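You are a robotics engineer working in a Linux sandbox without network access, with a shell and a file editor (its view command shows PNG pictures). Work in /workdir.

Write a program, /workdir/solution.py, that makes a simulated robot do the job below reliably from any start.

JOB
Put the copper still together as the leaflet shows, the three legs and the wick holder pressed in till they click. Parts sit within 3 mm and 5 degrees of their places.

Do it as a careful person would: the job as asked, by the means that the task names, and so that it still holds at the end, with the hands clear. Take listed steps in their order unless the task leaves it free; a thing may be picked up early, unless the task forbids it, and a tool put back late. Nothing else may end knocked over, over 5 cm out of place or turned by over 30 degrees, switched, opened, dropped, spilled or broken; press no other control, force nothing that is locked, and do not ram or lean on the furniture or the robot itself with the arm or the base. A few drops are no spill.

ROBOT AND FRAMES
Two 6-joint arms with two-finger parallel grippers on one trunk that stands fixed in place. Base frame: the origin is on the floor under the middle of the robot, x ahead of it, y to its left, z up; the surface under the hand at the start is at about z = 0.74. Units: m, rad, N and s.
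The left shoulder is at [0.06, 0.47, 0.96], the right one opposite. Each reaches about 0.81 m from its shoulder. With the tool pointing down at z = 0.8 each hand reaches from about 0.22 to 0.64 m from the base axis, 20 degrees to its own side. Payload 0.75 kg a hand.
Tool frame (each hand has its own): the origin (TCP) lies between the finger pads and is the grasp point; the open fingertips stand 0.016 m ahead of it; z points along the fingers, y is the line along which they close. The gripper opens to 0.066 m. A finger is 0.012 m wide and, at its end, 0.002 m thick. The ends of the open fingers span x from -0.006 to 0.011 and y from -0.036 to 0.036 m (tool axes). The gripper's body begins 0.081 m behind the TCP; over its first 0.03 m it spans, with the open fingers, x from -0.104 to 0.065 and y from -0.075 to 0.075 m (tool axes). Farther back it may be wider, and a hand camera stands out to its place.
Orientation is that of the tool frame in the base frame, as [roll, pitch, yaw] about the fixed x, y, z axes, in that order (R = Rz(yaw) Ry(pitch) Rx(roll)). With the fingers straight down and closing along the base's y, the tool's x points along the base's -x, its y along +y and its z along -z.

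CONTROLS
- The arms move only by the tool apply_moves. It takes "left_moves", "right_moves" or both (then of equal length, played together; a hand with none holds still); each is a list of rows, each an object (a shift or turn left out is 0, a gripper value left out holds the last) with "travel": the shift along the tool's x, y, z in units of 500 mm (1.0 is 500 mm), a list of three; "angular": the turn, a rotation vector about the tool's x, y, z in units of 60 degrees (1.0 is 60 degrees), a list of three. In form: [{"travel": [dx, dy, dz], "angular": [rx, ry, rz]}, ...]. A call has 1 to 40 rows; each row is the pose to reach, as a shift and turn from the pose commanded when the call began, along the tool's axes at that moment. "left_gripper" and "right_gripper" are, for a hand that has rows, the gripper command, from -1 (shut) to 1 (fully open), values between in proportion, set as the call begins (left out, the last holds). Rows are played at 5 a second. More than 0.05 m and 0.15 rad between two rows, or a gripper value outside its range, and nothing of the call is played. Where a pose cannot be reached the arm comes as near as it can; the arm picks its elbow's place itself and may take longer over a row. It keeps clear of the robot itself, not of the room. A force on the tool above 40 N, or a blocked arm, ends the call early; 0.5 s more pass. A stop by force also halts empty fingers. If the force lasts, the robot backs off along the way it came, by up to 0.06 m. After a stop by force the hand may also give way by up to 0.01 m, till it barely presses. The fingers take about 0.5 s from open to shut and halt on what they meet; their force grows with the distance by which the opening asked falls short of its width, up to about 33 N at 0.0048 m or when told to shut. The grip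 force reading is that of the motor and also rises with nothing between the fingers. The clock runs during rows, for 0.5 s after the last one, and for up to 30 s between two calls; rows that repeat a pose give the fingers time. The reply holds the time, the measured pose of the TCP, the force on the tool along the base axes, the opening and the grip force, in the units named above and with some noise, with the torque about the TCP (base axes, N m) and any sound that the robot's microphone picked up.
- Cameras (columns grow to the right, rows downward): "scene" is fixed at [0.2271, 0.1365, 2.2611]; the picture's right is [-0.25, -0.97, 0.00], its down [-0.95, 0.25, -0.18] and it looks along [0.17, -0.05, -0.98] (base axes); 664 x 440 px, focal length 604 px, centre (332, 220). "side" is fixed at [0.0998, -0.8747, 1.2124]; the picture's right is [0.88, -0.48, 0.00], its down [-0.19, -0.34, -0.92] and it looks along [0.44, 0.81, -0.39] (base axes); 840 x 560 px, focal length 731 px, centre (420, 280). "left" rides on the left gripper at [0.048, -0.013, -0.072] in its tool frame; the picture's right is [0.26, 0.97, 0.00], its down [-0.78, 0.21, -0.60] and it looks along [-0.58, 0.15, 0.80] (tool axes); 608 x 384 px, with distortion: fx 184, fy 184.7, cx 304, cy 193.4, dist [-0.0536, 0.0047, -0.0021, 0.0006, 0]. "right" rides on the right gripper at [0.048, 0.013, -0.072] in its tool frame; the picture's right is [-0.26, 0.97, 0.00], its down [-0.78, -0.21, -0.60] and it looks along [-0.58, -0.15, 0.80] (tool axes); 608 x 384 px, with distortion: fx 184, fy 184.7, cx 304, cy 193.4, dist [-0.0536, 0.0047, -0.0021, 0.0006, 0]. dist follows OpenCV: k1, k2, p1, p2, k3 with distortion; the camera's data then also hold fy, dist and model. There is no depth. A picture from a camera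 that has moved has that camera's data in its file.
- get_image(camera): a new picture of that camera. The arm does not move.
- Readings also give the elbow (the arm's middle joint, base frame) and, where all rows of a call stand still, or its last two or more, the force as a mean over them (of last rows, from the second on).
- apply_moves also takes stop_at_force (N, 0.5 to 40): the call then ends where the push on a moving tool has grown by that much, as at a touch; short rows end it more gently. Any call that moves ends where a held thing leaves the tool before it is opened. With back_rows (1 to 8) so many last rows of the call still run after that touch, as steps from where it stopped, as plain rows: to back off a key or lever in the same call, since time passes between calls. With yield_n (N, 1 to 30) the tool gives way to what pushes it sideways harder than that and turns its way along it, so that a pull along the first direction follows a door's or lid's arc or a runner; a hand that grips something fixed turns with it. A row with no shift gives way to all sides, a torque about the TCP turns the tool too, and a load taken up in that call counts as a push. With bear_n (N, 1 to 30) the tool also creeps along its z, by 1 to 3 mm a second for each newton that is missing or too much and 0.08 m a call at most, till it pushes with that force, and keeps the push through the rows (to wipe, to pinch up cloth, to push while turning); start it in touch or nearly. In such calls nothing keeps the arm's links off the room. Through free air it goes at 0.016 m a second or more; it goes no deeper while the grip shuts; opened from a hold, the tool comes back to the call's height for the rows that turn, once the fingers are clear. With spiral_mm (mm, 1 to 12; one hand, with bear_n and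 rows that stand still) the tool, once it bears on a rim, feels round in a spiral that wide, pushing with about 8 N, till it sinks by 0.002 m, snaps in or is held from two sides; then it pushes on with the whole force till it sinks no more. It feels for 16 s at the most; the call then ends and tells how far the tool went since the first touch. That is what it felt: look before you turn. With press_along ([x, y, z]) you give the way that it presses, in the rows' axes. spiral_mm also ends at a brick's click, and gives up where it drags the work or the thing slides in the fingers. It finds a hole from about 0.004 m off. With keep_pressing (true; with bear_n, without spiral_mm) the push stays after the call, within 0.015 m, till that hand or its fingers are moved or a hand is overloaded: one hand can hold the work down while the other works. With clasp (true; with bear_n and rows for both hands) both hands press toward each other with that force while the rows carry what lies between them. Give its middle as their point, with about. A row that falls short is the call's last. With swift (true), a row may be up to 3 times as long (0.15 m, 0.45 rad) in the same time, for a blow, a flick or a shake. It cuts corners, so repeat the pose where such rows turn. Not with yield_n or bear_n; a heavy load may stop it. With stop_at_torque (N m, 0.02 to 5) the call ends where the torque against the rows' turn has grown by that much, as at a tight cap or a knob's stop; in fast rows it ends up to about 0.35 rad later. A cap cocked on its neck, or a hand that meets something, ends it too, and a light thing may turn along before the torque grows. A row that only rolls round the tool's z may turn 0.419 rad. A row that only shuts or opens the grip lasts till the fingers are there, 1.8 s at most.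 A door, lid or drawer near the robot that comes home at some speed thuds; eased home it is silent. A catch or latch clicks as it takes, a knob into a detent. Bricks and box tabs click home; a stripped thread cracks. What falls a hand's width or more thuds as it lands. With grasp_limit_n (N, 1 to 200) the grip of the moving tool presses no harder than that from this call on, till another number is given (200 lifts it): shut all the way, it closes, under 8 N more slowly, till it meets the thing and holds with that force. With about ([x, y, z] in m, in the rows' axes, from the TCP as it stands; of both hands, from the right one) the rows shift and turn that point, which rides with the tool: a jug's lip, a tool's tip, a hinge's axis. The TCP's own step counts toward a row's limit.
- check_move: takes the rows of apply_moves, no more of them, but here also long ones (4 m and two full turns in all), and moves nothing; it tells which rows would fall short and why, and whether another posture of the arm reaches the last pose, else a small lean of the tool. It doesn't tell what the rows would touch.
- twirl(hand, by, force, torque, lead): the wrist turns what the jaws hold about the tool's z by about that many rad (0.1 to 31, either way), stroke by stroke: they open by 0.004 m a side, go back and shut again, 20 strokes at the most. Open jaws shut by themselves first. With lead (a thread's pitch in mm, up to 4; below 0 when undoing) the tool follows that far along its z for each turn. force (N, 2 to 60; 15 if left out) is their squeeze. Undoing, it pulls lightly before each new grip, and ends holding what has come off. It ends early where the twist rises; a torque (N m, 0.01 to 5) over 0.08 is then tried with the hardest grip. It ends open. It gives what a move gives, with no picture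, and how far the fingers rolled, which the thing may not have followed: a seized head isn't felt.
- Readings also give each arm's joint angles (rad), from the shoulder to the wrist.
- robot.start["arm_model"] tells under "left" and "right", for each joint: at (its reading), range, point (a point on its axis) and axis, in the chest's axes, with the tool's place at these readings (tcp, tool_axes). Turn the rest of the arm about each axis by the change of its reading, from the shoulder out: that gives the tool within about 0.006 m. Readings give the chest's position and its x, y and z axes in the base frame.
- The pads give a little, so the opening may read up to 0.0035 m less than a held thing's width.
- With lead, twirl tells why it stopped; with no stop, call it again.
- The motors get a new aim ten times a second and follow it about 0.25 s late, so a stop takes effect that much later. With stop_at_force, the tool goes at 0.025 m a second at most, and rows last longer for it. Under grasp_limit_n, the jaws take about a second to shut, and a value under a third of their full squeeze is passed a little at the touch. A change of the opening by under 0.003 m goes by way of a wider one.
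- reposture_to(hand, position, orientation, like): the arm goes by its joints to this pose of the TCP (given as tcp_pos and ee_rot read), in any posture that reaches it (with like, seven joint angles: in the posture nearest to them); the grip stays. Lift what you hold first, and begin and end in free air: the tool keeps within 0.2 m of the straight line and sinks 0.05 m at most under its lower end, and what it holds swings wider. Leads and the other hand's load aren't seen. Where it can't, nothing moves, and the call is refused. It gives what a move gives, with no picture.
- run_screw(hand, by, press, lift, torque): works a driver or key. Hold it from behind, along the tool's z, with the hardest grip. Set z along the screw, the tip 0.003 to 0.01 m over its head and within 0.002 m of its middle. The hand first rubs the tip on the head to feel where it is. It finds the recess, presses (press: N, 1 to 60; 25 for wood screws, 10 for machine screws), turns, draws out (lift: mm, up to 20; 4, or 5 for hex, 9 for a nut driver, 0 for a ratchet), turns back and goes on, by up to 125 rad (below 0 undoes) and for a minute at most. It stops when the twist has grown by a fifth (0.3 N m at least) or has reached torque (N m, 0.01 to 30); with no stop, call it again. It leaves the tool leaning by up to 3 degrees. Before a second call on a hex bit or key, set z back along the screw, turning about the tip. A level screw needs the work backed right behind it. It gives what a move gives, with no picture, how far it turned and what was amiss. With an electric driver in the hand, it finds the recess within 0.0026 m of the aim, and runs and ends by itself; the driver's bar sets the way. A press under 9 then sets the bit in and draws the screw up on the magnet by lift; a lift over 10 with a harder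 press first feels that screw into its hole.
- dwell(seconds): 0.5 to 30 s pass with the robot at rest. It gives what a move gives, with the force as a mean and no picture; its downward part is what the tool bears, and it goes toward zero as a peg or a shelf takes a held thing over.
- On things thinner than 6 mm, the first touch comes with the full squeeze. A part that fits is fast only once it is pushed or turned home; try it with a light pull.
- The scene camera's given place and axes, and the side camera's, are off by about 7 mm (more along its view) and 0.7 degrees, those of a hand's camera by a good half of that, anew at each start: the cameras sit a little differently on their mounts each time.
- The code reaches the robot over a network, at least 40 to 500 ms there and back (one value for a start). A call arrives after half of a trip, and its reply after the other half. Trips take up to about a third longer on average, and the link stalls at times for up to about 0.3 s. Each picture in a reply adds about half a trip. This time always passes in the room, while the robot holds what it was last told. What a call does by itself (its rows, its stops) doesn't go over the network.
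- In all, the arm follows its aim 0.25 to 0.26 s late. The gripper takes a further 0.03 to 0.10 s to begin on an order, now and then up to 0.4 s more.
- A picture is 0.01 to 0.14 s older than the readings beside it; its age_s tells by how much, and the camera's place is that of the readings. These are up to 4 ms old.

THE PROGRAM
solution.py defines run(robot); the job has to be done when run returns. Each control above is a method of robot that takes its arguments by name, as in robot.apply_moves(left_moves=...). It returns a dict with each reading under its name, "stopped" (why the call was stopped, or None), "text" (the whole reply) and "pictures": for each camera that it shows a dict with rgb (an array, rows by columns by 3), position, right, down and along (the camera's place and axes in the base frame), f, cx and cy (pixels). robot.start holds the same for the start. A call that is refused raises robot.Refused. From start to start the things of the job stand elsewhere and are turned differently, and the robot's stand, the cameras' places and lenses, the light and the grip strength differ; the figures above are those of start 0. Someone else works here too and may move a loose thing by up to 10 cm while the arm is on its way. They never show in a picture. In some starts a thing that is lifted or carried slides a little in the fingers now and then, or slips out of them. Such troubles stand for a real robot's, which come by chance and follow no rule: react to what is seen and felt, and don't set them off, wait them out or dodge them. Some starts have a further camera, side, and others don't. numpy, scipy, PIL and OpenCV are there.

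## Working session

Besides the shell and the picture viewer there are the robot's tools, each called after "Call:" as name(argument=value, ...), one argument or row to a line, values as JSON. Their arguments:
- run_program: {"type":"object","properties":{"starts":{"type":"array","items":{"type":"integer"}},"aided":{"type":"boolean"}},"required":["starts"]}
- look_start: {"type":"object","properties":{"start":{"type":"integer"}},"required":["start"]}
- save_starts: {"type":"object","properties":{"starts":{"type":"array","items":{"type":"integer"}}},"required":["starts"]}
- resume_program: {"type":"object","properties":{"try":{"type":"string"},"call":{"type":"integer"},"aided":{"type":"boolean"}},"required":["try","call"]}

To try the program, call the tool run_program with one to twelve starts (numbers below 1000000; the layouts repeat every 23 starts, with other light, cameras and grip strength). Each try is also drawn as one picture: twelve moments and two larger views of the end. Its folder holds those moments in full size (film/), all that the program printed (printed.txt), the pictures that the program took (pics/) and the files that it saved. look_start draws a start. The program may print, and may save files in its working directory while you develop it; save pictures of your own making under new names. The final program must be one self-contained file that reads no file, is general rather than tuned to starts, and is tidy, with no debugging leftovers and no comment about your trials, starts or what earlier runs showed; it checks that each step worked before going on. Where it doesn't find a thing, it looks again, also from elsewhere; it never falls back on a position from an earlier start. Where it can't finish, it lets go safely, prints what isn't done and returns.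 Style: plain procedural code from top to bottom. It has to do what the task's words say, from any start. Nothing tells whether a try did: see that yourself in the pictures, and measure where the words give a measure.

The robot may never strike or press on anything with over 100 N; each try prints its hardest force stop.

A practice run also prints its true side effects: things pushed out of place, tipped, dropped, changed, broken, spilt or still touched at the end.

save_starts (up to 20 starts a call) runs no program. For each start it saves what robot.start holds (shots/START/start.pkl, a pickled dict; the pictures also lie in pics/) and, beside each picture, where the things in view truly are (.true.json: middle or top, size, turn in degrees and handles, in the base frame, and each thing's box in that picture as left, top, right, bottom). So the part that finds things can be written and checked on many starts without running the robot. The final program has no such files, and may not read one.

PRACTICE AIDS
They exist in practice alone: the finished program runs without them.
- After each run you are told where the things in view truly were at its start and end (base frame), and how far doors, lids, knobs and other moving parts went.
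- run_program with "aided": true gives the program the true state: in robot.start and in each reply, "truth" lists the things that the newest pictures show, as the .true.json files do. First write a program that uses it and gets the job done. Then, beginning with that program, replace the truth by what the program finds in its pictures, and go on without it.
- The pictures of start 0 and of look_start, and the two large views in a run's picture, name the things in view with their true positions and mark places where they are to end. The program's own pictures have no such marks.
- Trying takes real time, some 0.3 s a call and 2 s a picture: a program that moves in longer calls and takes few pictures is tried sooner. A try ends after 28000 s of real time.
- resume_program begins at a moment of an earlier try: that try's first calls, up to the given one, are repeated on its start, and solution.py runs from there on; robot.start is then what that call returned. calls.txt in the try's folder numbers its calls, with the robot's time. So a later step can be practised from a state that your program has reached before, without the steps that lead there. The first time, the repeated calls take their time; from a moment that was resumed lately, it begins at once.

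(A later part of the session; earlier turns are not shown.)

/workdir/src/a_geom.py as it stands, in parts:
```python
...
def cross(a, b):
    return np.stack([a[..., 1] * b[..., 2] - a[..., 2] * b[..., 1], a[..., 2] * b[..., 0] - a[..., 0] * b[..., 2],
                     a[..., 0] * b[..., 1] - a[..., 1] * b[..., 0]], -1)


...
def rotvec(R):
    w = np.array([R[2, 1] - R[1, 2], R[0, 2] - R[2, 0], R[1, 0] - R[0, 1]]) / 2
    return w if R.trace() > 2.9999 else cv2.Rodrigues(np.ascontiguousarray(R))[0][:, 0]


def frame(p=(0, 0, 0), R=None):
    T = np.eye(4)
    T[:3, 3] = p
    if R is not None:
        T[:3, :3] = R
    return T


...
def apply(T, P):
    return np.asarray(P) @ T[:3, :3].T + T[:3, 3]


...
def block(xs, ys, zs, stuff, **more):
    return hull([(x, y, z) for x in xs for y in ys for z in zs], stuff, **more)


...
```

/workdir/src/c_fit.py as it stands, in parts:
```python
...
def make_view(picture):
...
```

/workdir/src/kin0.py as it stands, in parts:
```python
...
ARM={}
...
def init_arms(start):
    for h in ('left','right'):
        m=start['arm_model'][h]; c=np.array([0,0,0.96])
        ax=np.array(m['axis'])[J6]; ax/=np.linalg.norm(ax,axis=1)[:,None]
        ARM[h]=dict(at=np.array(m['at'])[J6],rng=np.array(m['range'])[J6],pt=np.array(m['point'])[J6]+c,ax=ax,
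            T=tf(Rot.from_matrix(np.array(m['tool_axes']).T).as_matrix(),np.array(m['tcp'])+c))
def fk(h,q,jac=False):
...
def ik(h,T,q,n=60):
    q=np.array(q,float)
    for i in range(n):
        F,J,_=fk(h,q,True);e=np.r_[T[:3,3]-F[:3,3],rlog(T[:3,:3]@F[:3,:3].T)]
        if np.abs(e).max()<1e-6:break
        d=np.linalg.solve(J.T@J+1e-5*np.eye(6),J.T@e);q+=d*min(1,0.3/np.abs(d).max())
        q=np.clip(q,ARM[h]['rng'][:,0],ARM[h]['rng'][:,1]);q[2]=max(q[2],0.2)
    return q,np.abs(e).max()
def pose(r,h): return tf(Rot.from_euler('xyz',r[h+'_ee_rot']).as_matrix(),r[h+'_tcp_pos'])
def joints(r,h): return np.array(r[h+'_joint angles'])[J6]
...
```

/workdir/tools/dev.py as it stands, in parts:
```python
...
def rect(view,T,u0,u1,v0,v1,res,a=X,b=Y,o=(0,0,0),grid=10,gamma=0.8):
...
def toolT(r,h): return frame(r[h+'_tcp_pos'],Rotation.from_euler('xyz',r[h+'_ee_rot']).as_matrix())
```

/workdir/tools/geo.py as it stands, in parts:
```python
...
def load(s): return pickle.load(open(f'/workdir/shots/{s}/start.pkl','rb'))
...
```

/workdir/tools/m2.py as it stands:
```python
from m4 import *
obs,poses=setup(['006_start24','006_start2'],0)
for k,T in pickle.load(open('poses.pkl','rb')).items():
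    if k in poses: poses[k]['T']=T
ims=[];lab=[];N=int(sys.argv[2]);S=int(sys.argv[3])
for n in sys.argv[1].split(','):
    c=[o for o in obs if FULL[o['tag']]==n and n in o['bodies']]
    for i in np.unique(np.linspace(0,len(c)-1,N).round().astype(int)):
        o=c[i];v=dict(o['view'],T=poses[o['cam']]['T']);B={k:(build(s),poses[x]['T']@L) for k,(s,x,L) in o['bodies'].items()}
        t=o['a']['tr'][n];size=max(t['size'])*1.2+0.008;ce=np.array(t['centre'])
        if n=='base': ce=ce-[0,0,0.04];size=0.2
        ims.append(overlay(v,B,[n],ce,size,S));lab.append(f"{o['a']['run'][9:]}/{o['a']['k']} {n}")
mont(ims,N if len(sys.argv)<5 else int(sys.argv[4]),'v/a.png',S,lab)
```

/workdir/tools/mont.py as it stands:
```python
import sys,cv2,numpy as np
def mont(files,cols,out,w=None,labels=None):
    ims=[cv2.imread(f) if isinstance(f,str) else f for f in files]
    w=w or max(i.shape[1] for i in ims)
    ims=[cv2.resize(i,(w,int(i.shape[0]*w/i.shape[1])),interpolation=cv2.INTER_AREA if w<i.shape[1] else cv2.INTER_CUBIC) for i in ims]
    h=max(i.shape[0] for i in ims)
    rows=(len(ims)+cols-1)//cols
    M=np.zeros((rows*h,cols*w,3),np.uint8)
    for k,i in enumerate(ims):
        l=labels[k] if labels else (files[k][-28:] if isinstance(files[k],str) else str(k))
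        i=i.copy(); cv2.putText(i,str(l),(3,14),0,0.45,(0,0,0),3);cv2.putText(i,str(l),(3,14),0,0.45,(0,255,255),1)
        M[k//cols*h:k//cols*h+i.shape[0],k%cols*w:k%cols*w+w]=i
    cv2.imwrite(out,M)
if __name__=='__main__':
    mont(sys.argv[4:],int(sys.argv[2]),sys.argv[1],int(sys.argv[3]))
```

```bash
cd /workdir; export OPENBLAS_NUM_THREADS=1; cat > tools/e1.py <<'E'
from ba import *
import kin0
PO=pickle.load(open('poses.pkl','rb'))
def data(run):
    C=pickle.load(open(f'cams_{run}.pkl','rb'));kin0.init_arms(load(int(run.split('start')[1])));out={}
    for a in C:
        n=sum(x for x,y in a['match'].values());key=(run,'cam',a['k'])
        if n<500 or sum(x*y for x,y in a['match'].values())/n<0.4 or key not in PO: continue
        h=a['h'];q=kin0.joints(a['r'],h);T,J,pt=kin0.fk(h,q,True);R=toolT(a['r'],h);U=PO[key]@inv(a['M'])
        e=np.r_[U[:3,3]-R[:3,3],rotvec(U[:3,:3]@R[:3,:3].T)]
        out.setdefault(h,[]).append(dict(q=q,J=J,e=e,R=R,pt=pt,a=a))
    return out
if __name__=='__main__':
  for run in sys.argv[1:]:
    for h,D in data(run).items():
        E=np.array([d['e'] for d in D]);S=np.r_[1e3,1e3,1e3,57.3,57.3,57.3]
        Et=np.array([np.r_[d['R'][:3,:3].T@d['e'][:3],d['R'][:3,:3].T@d['e'][3:]] for d in D])
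        dq=np.array([np.linalg.solve(d['J'],d['e']) for d in D])
        print(run,h,len(D));print(' world',E.mean(0)*S,E.std(0)*S);print(' tool ',Et.mean(0)*S,Et.std(0)*S);print(' joint',np.median(dq,0)*1e3,dq.std(0)*1e3)
E
python3 tools/e1.py 006_start24 006_start2 009_start6 009_start8 009_start34
```

```text
006_start24 left 22
 world [ 1.01 -3.03 -1.46  1.2   0.29  0.14] [3.06 4.37 2.11 1.4  1.17 0.89]
 tool  [-1.82 -2.78  3.05 -0.36  0.66 -0.45] [2.37 4.09 1.58 1.6  1.37 0.69]
 joint [ 16.39  14.43 -16.97 -51.44  17.83  55.03] [ 8.36  7.04 12.97 20.93 11.95 22.15]
006_start24 right 26
 world [ 2.41 -1.74  0.1   0.44  1.31 -2.18] [1.96 3.05 1.05 0.8  0.78 0.49]
 tool  [-1.58 -2.55  1.15  0.04  0.56  2.59] [2.01 2.6  1.42 0.87 0.6  0.13]
 joint [ -5.57   8.17 -15.48  -0.95  23.3   41.62] [ 7.9  14.82 28.64 26.93 19.55 31.55]
006_start2 left 25
 world [ 0.02 -2.06 -0.35  0.45 -0.12 -0.67] [0.94 1.78 0.87 0.41 0.27 0.2 ]
 tool  [-0.62 -1.82  0.71 -0.07  0.13  0.66] [1.08 1.61 1.11 0.53 0.35 0.27]
 joint [  6.86   2.65  -3.78 -11.47  -3.35   0.76] [ 3.21  4.86  6.66 12.82  6.02 11.96]
006_start2 right 25
 world [-0.03 -0.57 -0.18 -0.29 -0.73  1.53] [1.03 1.47 0.97 0.78 0.74 0.53]
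 tool  [ 0.45 -0.42 -0.31  0.07 -0.17 -1.91] [1.15 1.25 1.08 0.7  0.42 0.21]
 joint [ -2.27  -5.03   8.81  10.65 -14.05 -42.1 ] [2.78 4.29 7.92 8.71 6.2  8.89]
009_start6 left 24
 world [ 0.23 -0.09  0.84 -0.96  0.59  1.04] [0.88 0.85 0.81 0.23 0.3  0.26]
 tool  [-0.56  0.17 -0.62  0.68  0.06 -1.26] [0.89 1.01 0.62 0.3  0.55 0.32]
 joint [-6.9   2.41 -4.81 18.14  6.57  8.39] [ 2.35 33.31 68.37  3.38 36.22  4.  ]
009_start6 right 22
 world [ 1.61 -0.42 -1.98 -2.42 -0.59  5.14] [0.87 0.94 0.95 0.81 1.03 0.25]
 tool  [-0.71 -1.1   2.13  1.22  0.89 -5.58] [0.9  1.11 0.97 0.58 0.7  0.42]
 joint [ 10.41  14.24 -16.31 -31.25  16.34 -76.91] [ 2.95  4.58 10.23  4.48  8.04  6.2 ]
009_start8 left 25
 world [ 1.    1.79 -1.66  1.48  1.1   0.98] [1.42 2.09 1.29 0.58 0.57 0.43]
 tool  [ 0.16  1.65  1.73 -0.82  1.26 -0.86] [1.84 2.18 1.07 1.19 0.81 0.37]
 joint [  5.33  16.38 -21.09 -26.62  32.09  31.94] [ 4.14 10.79 23.64  6.59 14.9   9.71]
009_start8 right 22
 world [ 0.39 -0.01  1.42  2.05  0.27 -1.99] [1.31 1.31 1.86 0.3  0.66 0.52]
 tool  [-0.83 -0.6  -1.29 -0.64 -0.85  2.39] [1.14 1.72 1.45 1.   0.97 0.51]
 joint [-11.55  -8.79  10.2   31.24 -15.87  18.44] [ 2.17 12.47 24.43  4.8  13.52  4.6 ]
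009_start34 left 24
 world [ 0.98 -3.15  0.96  1.16 -1.59 -2.58] [0.94 1.95 1.28 0.51 0.38 0.38]
 tool  [-2.1  -2.11 -0.33 -0.88 -0.77  2.88] [1.66 2.34 0.96 0.89 0.67 0.42]
 joint [ 15.88  -0.71   0.38 -28.03 -13.86 -24.63] [3.63 3.8  5.68 5.91 3.75 6.74]
009_start34 right 24
 world [ 1.42 -5.53 -0.83  1.57  3.77 -1.51] [1.69 2.68 2.09 0.55 0.33 0.94]
 tool  [ 2.13 -5.04  0.52 -2.52  2.04  2.09] [2.23 2.81 2.16 1.31 1.66 0.96]
 joint [-33.89  27.06 -40.35  58.65  63.98 -18.3 ] [ 5.62 14.03 29.85 10.43 16.68 12.93]
```

```bash
cd /workdir; export OPENBLAS_NUM_THREADS=1; cat > tools/e2.py <<'E'
from e1 import *
S=np.r_[1e3,1e3,1e3,57.3,57.3,57.3];W=1/np.r_[[0.0005]*3,[0.002]*3]
def grav(d):
    pt=d['pt'];R=d['R'];ax=d['J'][3:].T
    ms=[(0.8,(pt[1]+pt[2])/2,1),(0.6,(pt[2]+pt[4])/2,2),(0.9,apply(R,[-0.01,0,-0.12]),5)]
    return np.array([sum(ax[j]@cross(c-pt[j],-9.8*m*Z) for m,c,k in ms if k>=j) for j in range(6)])
def feats(d,kind):
    J=d['J'];R=d['R'];F=[J*0.04];t=grav(d)
    if 'g' in kind: F.append(J*t*[0,0.004,0.005,0.02,0.02,0.05])
    if 't' in kind: F.append(np.block([[R[:3,:3]*0.003,np.zeros((3,3))],[np.zeros((3,3)),R[:3,:3]*0.02]]))
    if 'b' in kind: F.append(np.array([np.r_[v,0,0,0] for v in np.eye(3)*0.003]+[np.r_[cross(w,R[:3,3]-d['pt'][0]),w] for w in np.eye(3)*0.01]).T)
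    if 's' in kind: F.append(J*np.tanh(t/0.05)*0.005)
    if 'q' in kind: F.append(J*d['q']*0.01)
    return np.hstack(F)
ALL={(run,h):D for run in sys.argv[1:] for h,D in data(run).items()}
for kind in ('','t','b','g','s','q','tb','tbg','tbgs','tbgsq'):
    res=[]
    for key,D in ALL.items():
        F=np.array([feats(d,kind) for d in D]);E=np.array([d['e'] for d in D]);w=np.ones(len(D))
        def solve(w):
            A=(F*W[:,None]*w[:,None,None]).reshape(-1,F.shape[2]);return np.linalg.solve(A.T@A+np.eye(A.shape[1]),A.T@(E*W*w[:,None]).ravel())
        for it in range(5):
            x=solve(w);r=E-F@x;w=1/np.sqrt(1+np.sum((r*W)**2,1)/20)
        r=np.array([E[i]-F[i]@solve(w*(np.arange(len(D))!=i)) for i in range(len(D))]);res.append(r)
        if kind in ('tbg',): print(key,x[:6]*40,x[6:12],np.median(np.abs(r),0)*1.48*S)
    r=np.vstack(res);print(kind,np.median(np.abs(r),0)*1.48*S,np.percentile(np.abs(r),95,axis=0)*S)
E
python3 tools/e2.py 006_start24 006_start2 009_start6 009_start8 009_start34
```

```text
 [1.04 1.14 0.97 0.22 0.2  0.12] [2.73 2.85 2.22 0.53 0.43 0.26]
t [0.89 1.12 0.85 0.14 0.14 0.08] [2.01 2.34 2.14 0.36 0.29 0.17]
b [0.45 0.46 0.51 0.11 0.12 0.07] [1.   0.97 1.16 0.24 0.3  0.18]
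g [0.93 1.15 0.83 0.23 0.21 0.12] [2.67 2.79 1.67 0.53 0.47 0.3 ]
s [1.04 1.2  0.93 0.22 0.2  0.11] [2.71 2.76 2.26 0.53 0.43 0.26]
q [0.67 0.74 0.72 0.23 0.19 0.14] [2.14 1.85 1.8  0.52 0.44 0.37]
tb [0.4  0.33 0.38 0.08 0.1  0.08] [0.98 0.75 0.93 0.19 0.26 0.15]
('006_start24', 'left') [ 11.98   7.22   1.19 -41.77  14.85  39.13] [ 0.   -0.06  0.02 -0.   -0.08  0.03] [0.18 0.19 0.38 0.08 0.1  0.05]
('006_start24', 'right') [-1.89 -6.89 12.54  3.61 16.4  33.31] [ 0.    0.02 -0.17 -0.05 -0.04  0.01] [0.26 0.22 0.42 0.06 0.08 0.09]
('006_start2', 'left') [  4.29  -5.82  -8.2  -13.1    2.06   0.29] [ 0.   -0.04 -0.02 -0.07 -0.08 -0.03] [0.25 0.3  0.27 0.08 0.05 0.09]
('006_start2', 'right') [ -5.21   4.6   -0.5   15.53 -11.75 -38.28] [ 0.   -0.02 -0.07 -0.03 -0.04 -0.01] [0.25 0.22 0.25 0.05 0.06 0.04]
('009_start6', 'left') [-7.46 -0.53 -1.97 20.21  5.8   5.55] [ 0.    0.05 -0.24  0.23 -0.    0.05] [0.65 0.42 0.34 0.1  0.12 0.09]
('009_start6', 'right') [  7.11   1.43   6.54 -24.31   6.49 -64.45] [ 0.    0.   -0.1  -0.55 -0.37  0.47] [0.54 0.33 0.37 0.08 0.12 0.06]
('009_start8', 'left') [  5.13  -3.54  12.12 -22.    22.92  23.45] [ 0.    0.07 -0.25  0.11  0.14 -0.46] [0.72 0.44 0.53 0.11 0.14 0.08]
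('009_start8', 'right') [-11.85  -6.23   2.73  35.32 -13.72  12.97] [ 0.    0.02 -0.22 -0.15  0.02  0.21] [0.76 0.49 0.3  0.09 0.13 0.09]
('009_start34', 'left') [  7.41  -7.57   5.8  -28.83 -19.64 -25.56] [ 0.    0.08 -0.44  0.05  0.04  0.04] [0.57 0.49 0.45 0.09 0.11 0.06]
('009_start34', 'right') [-16.86  -8.43  -3.26  51.46  51.85  -1.43] [ 0.   -0.07 -0.13 -0.02 -0.25  0.57] [0.35 0.38 0.4  0.07 0.12 0.1 ]
tbg [0.39 0.33 0.37 0.08 0.11 0.08] [0.96 0.75 0.98 0.2  0.25 0.15]
tbgs [0.41 0.32 0.37 0.08 0.1  0.07] [0.96 0.77 0.99 0.2  0.27 0.15]
tbgsq [0.39 0.34 0.39 0.08 0.11 0.07] [0.83 0.77 0.91 0.19 0.28 0.16]
```

```bash
cd /workdir; export OPENBLAS_NUM_THREADS=1
cat src/exp3.py; cat > tools/j3.py <<'E'
import sys;sys.path[:0]=['/workdir/tools','/workdir/src']
from geo import *
from kin0 import *
np.set_printoptions(precision=2,suppress=True,linewidth=170)
for run in ('008_start27','009_start6','006_start24'):
  L=pickle.load(open(f'/workdir/runs/{run}/log.pkl','rb'));init_arms(load(int(run.split('start')[1])))
  for h in ('left','right'):
    D=[];TA=[]
    for l in L:
        if l['kind']=='move' and l['h']==h:
            r=l['r'];q=joints(r,h);qc,e=ik(h,l['cmd'],q);T,J,_=fk(h,q,True)
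            if e<1e-4 and abs(q[4])>0.4: D.append(qc-q);TA.append(J.T@np.r_[r[h+'_wrist_force'],r[h+'_wrist_torque']])
    if len(D)<10: continue
    D=np.diff(np.array(D),axis=0);TA=np.diff(np.array(TA),axis=0)
    k=np.array([np.polyfit(D[:,j],TA[:,j],1)[0] for j in range(6)])
    print(run,h,len(D),'sd lag',D.std(0)*1e3,'sd tau',TA.std(0),'k',k,'corr',np.array([np.corrcoef(D[:,j],TA[:,j])[0,1] for j in range(6)]))
E
python3 tools/j3.py
```

```text
LOG=[];CMD={};S={}
def play(robot,h,Ts,tag='',**kw):
    I=np.linalg.inv(CMD[h]);rows=[]
    for T in Ts:
        D=I@T;rows.append(dict(travel=list(D[:3,3]/0.5),angular=list(rlog(D[:3,:3])/np.radians(60))))
    r=robot.apply_moves(**{h+'_moves':rows},**kw);CMD[h]=Ts[-1];S['r']=r
    LOG.append(dict(kind='move',h=h,cmd=Ts[-1],r=r,tag=tag))
    if r['stopped']:print('STOP',r['stopped'])
    return r
def line(T0,T):
    d=T[:3,3]-T0[:3,3];w=rlog(T[:3,:3]@T0[:3,:3].T)
    n=int(max(1,np.ceil(np.linalg.norm(d)/0.04),np.ceil(np.linalg.norm(w)/0.13)))
    return [tf(rot(w*k/n)@T0[:3,:3],T0[:3,3]+d*k/n) for k in range(1,n+1)]
def go(robot,h,T,tag='',**kw): return play(robot,h,line(CMD[h],T)+[T],tag,**kw)
def snap(robot,c,tag=''):
    g=robot.get_image(camera=c);LOG.append(dict(kind='pic',cam=c,g=g,r=S['r'],tag=tag))
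def run(robot):
    try: main(robot)
    finally: pickle.dump(LOG,open('log.pkl','wb'))
def main(robot):
    r=robot.start;init_arms(r);S['r']=r
    for h in ('left','right'): CMD[h]=pose(r,h)
    go(robot,'right',orient('right',[0.2,-0.65,1.1],0))
    go(robot,'left',orient('left',[0.3,0.45,1.0],0))
    snap(robot,'scene');snap(robot,'side')
    b=[t for t in LOG[-2]['g']['truth'] if t['name']=='still base'][0];c=np.array(b['centre'])+rot([0,0,np.radians(b['yaw'])])@[-0.07,0,0]
    h='left';T=orient(h,[c[0],c[1],0.95],25);go(robot,h,T);T=T.copy();T[2,3]=0.84;go(robot,h,T)
    for k in range(4): play(robot,h,[T]*5,'wait')
    q0=ik(h,T,joints(S['r'],h))[0]
    for j in range(6):
        a=0.006 if j<3 else 0.012
        seq=[2,4,6,5,4,3,2,1,0,-1,-2,-4,-6,-5,-4,-3,-2,-1,0]
        for i,s in enumerate(seq):
            q=q0.copy();q[j]+=a*s;play(robot,h,[fk(h,q)],f'j{j}')
            if i in (2,8,12,18): snap(robot,h,f'j{j}')
    for k in range(6):
        rng=np.random.default_rng(k);q=q0+rng.choice([-1,1],6)*0.04;go(robot,h,fk(h,q),'away')
        amp=np.array([0.008,0.02,-0.015,0.02,0.01,0.02]);n=6 if k<3 else 12
        rows=[fk(h,q0+amp*(-1)**i*(1-i/n)) for i in range(n)]
        play(robot,h,line(CMD[h],rows[0])[:-1]+rows+[fk(h,q0)],'dither');snap(robot,h,'dither')
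    pickle.dump(LOG,open('log.pkl','wb'))
008_start27 left 132 sd lag [ 1.71 10.03  3.73  3.14  4.87  4.23] sd tau [0.41 1.05 1.64 0.11 0.88 0.05] k [   2.65  -50.75 -147.11    3.15  -35.15   -3.84] corr [ 0.01 -0.48 -0.33  0.09 -0.19 -0.32]
009_start6 left 49 sd lag [ 5.52 19.23 19.9   7.24 14.19  8.51] sd tau [0.53 1.18 3.52 0.21 2.27 0.03] k [ 18.06  13.03 -50.57  -6.52 -33.16   0.37] corr [ 0.19  0.21 -0.29 -0.23 -0.21  0.1 ]
009_start6 right 38 sd lag [ 7.12 25.96 17.42  9.86 11.78 12.73] sd tau [0.43 1.18 4.32 0.24 2.83 0.04] k [  -7.48   28.81 -184.64   -5.33   17.44   -1.22] corr [-0.12  0.63 -0.74 -0.22  0.07 -0.35]
006_start24 left 69 sd lag [ 5.91 34.93 16.38 23.13 11.77 26.47] sd tau [0.57 2.39 3.   0.36 1.83 0.05] k [ 36.82 -49.91 -81.1    2.41  35.46   0.24] corr [ 0.38 -0.73 -0.44  0.16  0.23  0.13]
006_start24 right 76 sd lag [ 4.66 28.56 14.42 12.03 10.01 14.73] sd tau [0.77 2.45 3.14 0.46 1.73 0.04] k [ -23.33  -61.89 -122.47    7.51   67.      0.55] corr [-0.14 -0.72 -0.56  0.2   0.39  0.18]
```

```bash
cd /workdir; export OPENBLAS_NUM_THREADS=1; cat > tools/j3.py <<'E'
import sys;sys.path[:0]=['/workdir/tools','/workdir/src']
from geo import *
from kin0 import *
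np.set_printoptions(precision=1,suppress=True,linewidth=190)
run='008_start27';L=pickle.load(open(f'/workdir/runs/{run}/log.pkl','rb'));init_arms(load(27));h='left'
for j in (0,1,2,4):
    A=[]
    for l in L:
        if l['kind']=='move' and l['tag']==f'j{j}':
            r=l['r'];q=joints(r,h);qc,e=ik(h,l['cmd'],q);T,J,_=fk(h,q,True);t=J.T@np.r_[r[h+'_wrist_force'],r[h+'_wrist_torque']];A.append((qc[j],q[j],t[j],r['clock']))
    A=np.array(A);print(j,'cmd',(A[:,0]-A[8,0])*1e3);print('  got',(A[:,1]-A[8,0])*1e3);print('  tau',A[:,2]*10)
print(np.diff(A[:,3]));print(r['text'])
E
python3 tools/j3.py
```

```text
0 cmd [ 12.  24.  36.  30.  24.  18.  12.   6.   0.  -6. -12. -24. -36. -30. -24. -18. -12.  -6.   0.]
  got [  9.3  23.3  32.3  34.3  27.3  23.3  16.3  11.3   2.3  -0.7  -7.7 -17.7 -28.7 -28.7 -23.7 -17.7 -10.7  -7.7   1.3]
  tau [-1.1  1.1  2.2 -2.4  2.5  0.8  3.4 -0.4  0.7 -0.6  1.2  3.  -0.9 -0.7 -6.7  2.6 -0.3 -1.1 -1.5]
1 cmd [ 12.  24.  36.  30.  24.  18.  12.   6.   0.  -6. -12. -24. -36. -30. -24. -18. -12.  -6.   0.]
  got [ 2.8 16.8 32.8 32.8 32.8 32.8 32.8 32.8 32.8 30.8 25.8 18.8  4.8  2.8  2.8  2.8  2.8  2.8  2.8]
  tau [-17.9 -21.2  -1.3   8.4  -1.6   9.5   1.5   5.6  13.1  11.6   8.5  24.9  14.   16.5   1.6   3.    4.1 -17.4  -1.4]
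2 cmd [ 12.  24.  36.  30.  24.  18.  12.   6.   0.  -6. -12. -24. -36. -30. -24. -18. -12.  -6.  -0.]
  got [  3.8  11.8  20.8  20.8  18.8  17.8  11.8   4.8  -0.2  -7.2 -17.2 -21.2 -36.2 -36.2 -31.2 -24.2 -21.2 -16.2  -9.2]
  tau [-16.3  -8.7 -10.5   5.4  11.5  18.6  23.9  28.5  15.3  18.8  12.4  15.1   4.9  12.  -14.9 -15.1 -17.  -14.8 -15.6]
4 cmd [ 24.  48.  72.  60.  48.  36.  24.  12.   0. -12. -24. -48. -72. -60. -48. -36. -24. -12.   0.]
  got [ 17.2  48.2  66.2  69.2  59.2  45.2  32.2  20.2  10.2  -0.8 -14.8 -38.8 -59.8 -61.8 -50.8 -42.8 -24.8 -12.8  -3.8]
  tau [ -4.1   7.1 -10.2   5.3   8.6   4.9   1.2  -0.3   1.7   3.4   2.    1.5   5.   -1.6   0.3  -7.7   2.5   8.5  -5.9]
[0.8 0.9 1.1 0.8 0.9 0.8 0.8 0.9 1.  0.8 0.9 0.9 1.1 0.8 0.8 0.9 0.8 0.8]
clock: 102.2
left_tcp_pos: [0.5389, 0.0972, 0.8371]
left_ee_rot: [-3.133, 0.436, 2.485]
left_wrist_force: [2.0, -1.0, -0.4]
left_wrist_torque: [-0.13, -0.19, 0.01]
left_opening: 0.0658
left_grip_force: 0.1
left_joint angles: [0.658, 0.749, 0.0, 1.236, 0.012, 0.721, -0.007]
left_elbow: [0.2581, 0.3181, 1.1401]
right_tcp_pos: [0.1983, -0.6511, 1.0944]
right_ee_rot: [3.12, -0.018, 2.231]
right_wrist_force: [0.0, 0.0, -0.1]
right_wrist_torque: [0.01, -0.03, -0.01]
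right_opening: 0.0657
right_grip_force: 0.1
right_joint angles: [-0.937, -0.415, 0.0, 1.868, 0.021, 1.707, -0.023]
right_elbow: [0.0222, -0.4177, 1.2593]
left joints allow a turn about the tool's z of: [2.967, -2.967]
chest position: [0.0, 0.0002, 0.9601]
chest axes: [[1.0, 0.0, 0.0], [0.0, 1.0, 0.0], [0.0, 0.0, 1.0]]
```

```bash
cd /workdir; export OPENBLAS_NUM_THREADS=1; cat > tools/j3.py <<'E'
import sys;sys.path[:0]=['/workdir/tools','/workdir/src']
from geo import *
from kin0 import *
np.set_printoptions(precision=0,suppress=True,linewidth=190)
for run in ('009_start6','009_start8','009_start34','008_start27'):
  L=pickle.load(open(f'/workdir/runs/{run}/log.pkl','rb'));s=load(int(run.split('start')[1]));init_arms(s)
  for h in ('left','right')[:1+(run!='008_start27')]:
    q0=joints(s,h);n=0
    for l in L:
        if l['kind']=='move' and l['h']==h and l['tag']!='grip' and n<3:
            r=l['r'];q=ik(h,pose(r,h),joints(r,h))[0];qc,e=ik(h,l['cmd'],q);n+=1
            print(run[9:],h[0],'dq',(q-q0)*1e3,'lag',(qc-q)*1e3);q0=q
np.set_printoptions(precision=4)
for s in (0,7):
  init_arms(load(s))
  for h in ('left','right'):
    T,J,pt=fk(h,np.zeros(6),True);print(h,pt.tolist() if 0 else pt.round(4).tolist(),J[3:].T.round(3).tolist(),T[:3].round(4).tolist())
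print(ARM[h]['rng'].T);print({k:v for k,v in load(0)['pictures']['left'].items() if k!='rgb'})
E
python3 tools/j3.py
```

```text
6 l dq [-1651.  -622.   297.    20.   327.  -743.] lag [ 20.  -0. -15. -20.   3.  24.]
6 l dq [1118.  505.  -18.   -7. -496.   18.] lag [  4.   5. -14. -13.   6.   6.]
6 l dq [  697.   625. -1066.   -14.   433.   891.] lag [ 6.  7. -1.  1. -1.  5.]
6 r dq [-1987.  -741.   770.    18.   -14. -1073.] lag [ 19.  -1. -23. -18.  -3.  16.]
6 r dq [1112.  492.  -21.    0. -495.    7.] lag [  9.  18. -19. -19.  -1.  10.]
6 r dq [    9.  -254.   469.  1283.  -254. -1944.] lag [ 9. 11.  4. -3. -6. -0.]
8 l dq [-1818.  -632.   564.    20.    76.  -904.] lag [ 18.  -1. -17. -20.  -2.  16.]
8 l dq [1108.  494.  -22.   -4. -491.    6.] lag [ 13.  16. -11. -17.  -4.  10.]
8 l dq [  706.   637. -1065.   -13.   423.   897.] lag [ 5.  4.  1. -3. -2.  3.]
8 r dq [-1865.  -836.   635.    23.   210.  -953.] lag [ 23.  -2. -22. -21.   4.  22.]
8 r dq [1116.  492.  -22.   -0. -488.   12.] lag [  9.  16. -17. -21.  -1.  10.]
8 r dq [   13.  -259.   478.  1292.  -258. -1952.] lag [  5.  15.  -2. -13.  -1.   8.]
34 l dq [-1851.  -755.   584.    22.   174.  -936.] lag [ 27.  -3. -15. -22.   4.  22.]
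34 l dq [1123.  499.  -18.   -6. -495.   19.] lag [  6.   8. -13. -17.   6.   3.]
34 l dq [  698.   621. -1044.   -12.   415.   882.] lag [  6.  12. -21.  -4.  16.  12.]
34 r dq [-1805.  -584.   538.    19.    58.  -892.] lag [ 13.  -6. -16. -17.  -1.  10.]
34 r dq [1113.  496.  -17.   -4. -502.    8.] lag [  1.   8. -16. -13.   8.   2.]
34 r dq [   -2.  -265.   478.  1288.  -245. -1960.] lag [12. 12. -1. -3. -6.  8.]
27 l dq [ -979.  -662.   962.    16.  -304. -1067.] lag [  6.  -5.  -0. -18.  -3.  10.]
27 l dq [  576.   977. -1056.    -5.  -372.     4.] lag [  6.  13. -22. -12.  15.   6.]
27 l dq [   1.  119.  141.    3. -263.   -4.] lag [  5.   9.   7. -15.  -8.  10.]
left [[0.06, 0.47, 0.912], [0.06, 0.47, 0.96], [0.1195, 0.47, 1.26], [0.1196, 0.4701, 1.46], [0.1196, 0.47, 1.56], [0.1197, 0.47, 1.6647]] [[0.0, 0.0, -1.0], [-0.0, 1.0, 0.0], [-0.0, 1.0, 0.0], [0.0, 0.0, -1.0], [-0.0, 1.0, -0.0], [-0.0, -0.0, -1.0]] [[1.0, 0.0007, -0.0008, 0.1196], [-0.0007, 1.0, 0.0, 0.47], [0.0008, -0.0, 1.0, 1.7598]]
right [[0.06, -0.47, 0.9119], [0.06, -0.47, 0.96], [0.1195, -0.47, 1.2601], [0.1196, -0.47, 1.46], [0.1195, -0.47, 1.5601], [0.1195, -0.47, 1.6649]] [[0.0, 0.0, 1.0], [0.0, 1.0, 0.0], [0.0, 1.0, 0.0], [-0.0, 0.0, 1.0], [0.0, 1.0, -0.0], [-0.0, 0.0, 1.0]] [[1.0, -0.0008, -0.0008, 0.1195], [0.0008, 1.0, 0.0, -0.47], [0.0008, -0.0, 1.0, 1.7599]]
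left [[0.06, 0.47, 0.9119], [0.06, 0.47, 0.96], [0.1196, 0.47, 1.26], [0.1197, 0.47, 1.46], [0.1197, 0.47, 1.56], [0.1197, 0.47, 1.6648]] [[0.0, 0.0, -1.0], [0.0, 1.0, 0.0], [0.0, 1.0, 0.0], [-0.0, 0.0, -1.0], [0.0, 1.0, -0.0], [-0.0, -0.0, -1.0]] [[1.0, 0.0007, -0.0007, 0.1196], [-0.0007, 1.0, -0.0001, 0.47], [0.0007, 0.0001, 1.0, 1.7598]]
right [[0.06, -0.47, 0.912], [0.06, -0.47, 0.96], [0.1195, -0.4701, 1.26], [0.1196, -0.47, 1.46], [0.1195, -0.47, 1.56], [0.1195, -0.47, 1.6648]] [[0.0, 0.0, 1.0], [0.0, 1.0, 0.0], [0.0, 1.0, 0.0], [0.0, -0.0, 1.0], [-0.0, 1.0, -0.0], [0.0, 0.0, 1.0]] [[1.0, -0.0009, -0.0008, 0.1195], [0.0009, 1.0, 0.0, -0.47], [0.0008, -0.0, 1.0, 1.7598]]
[[-3.0543 -1.8151  0.0349 -3.0543 -1.8326 -3.0543]
 [ 3.0543  1.2217  3.1067  3.0543  2.1991  3.0543]]
{'position': array([0.3262, 0.1741, 1.0864]), 'right': array([-0.2551,  0.9668,  0.0109]), 'down': array([0.7813, 0.1995, 0.5913]), 'along': array([ 0.5695,  0.1594, -0.8063]), 'f': 184.0, 'cx': 304.0, 'cy': 193.4, 'fy': 184.7, 'dist': array([-0.0536,  0.0047, -0.0021,  0.0006,  0.    ]), 'model': 'radial', 'age_s': 0.065}
```

```bash
cd /workdir; export OPENBLAS_NUM_THREADS=1; cat > tools/t0.py <<'E'
from dev import *
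ims=[]
for s in range(24):
    v=make_view(load(s)['pictures']['scene']);ims.append(rect(v,frame([0,0,TABLE]),-650,650,150,1100,4.3,a=-Y,b=X,grid=100))
mont(ims,6,'v/a.png',302)
E
python3 tools/t0.py
```

```text
(no output)
```

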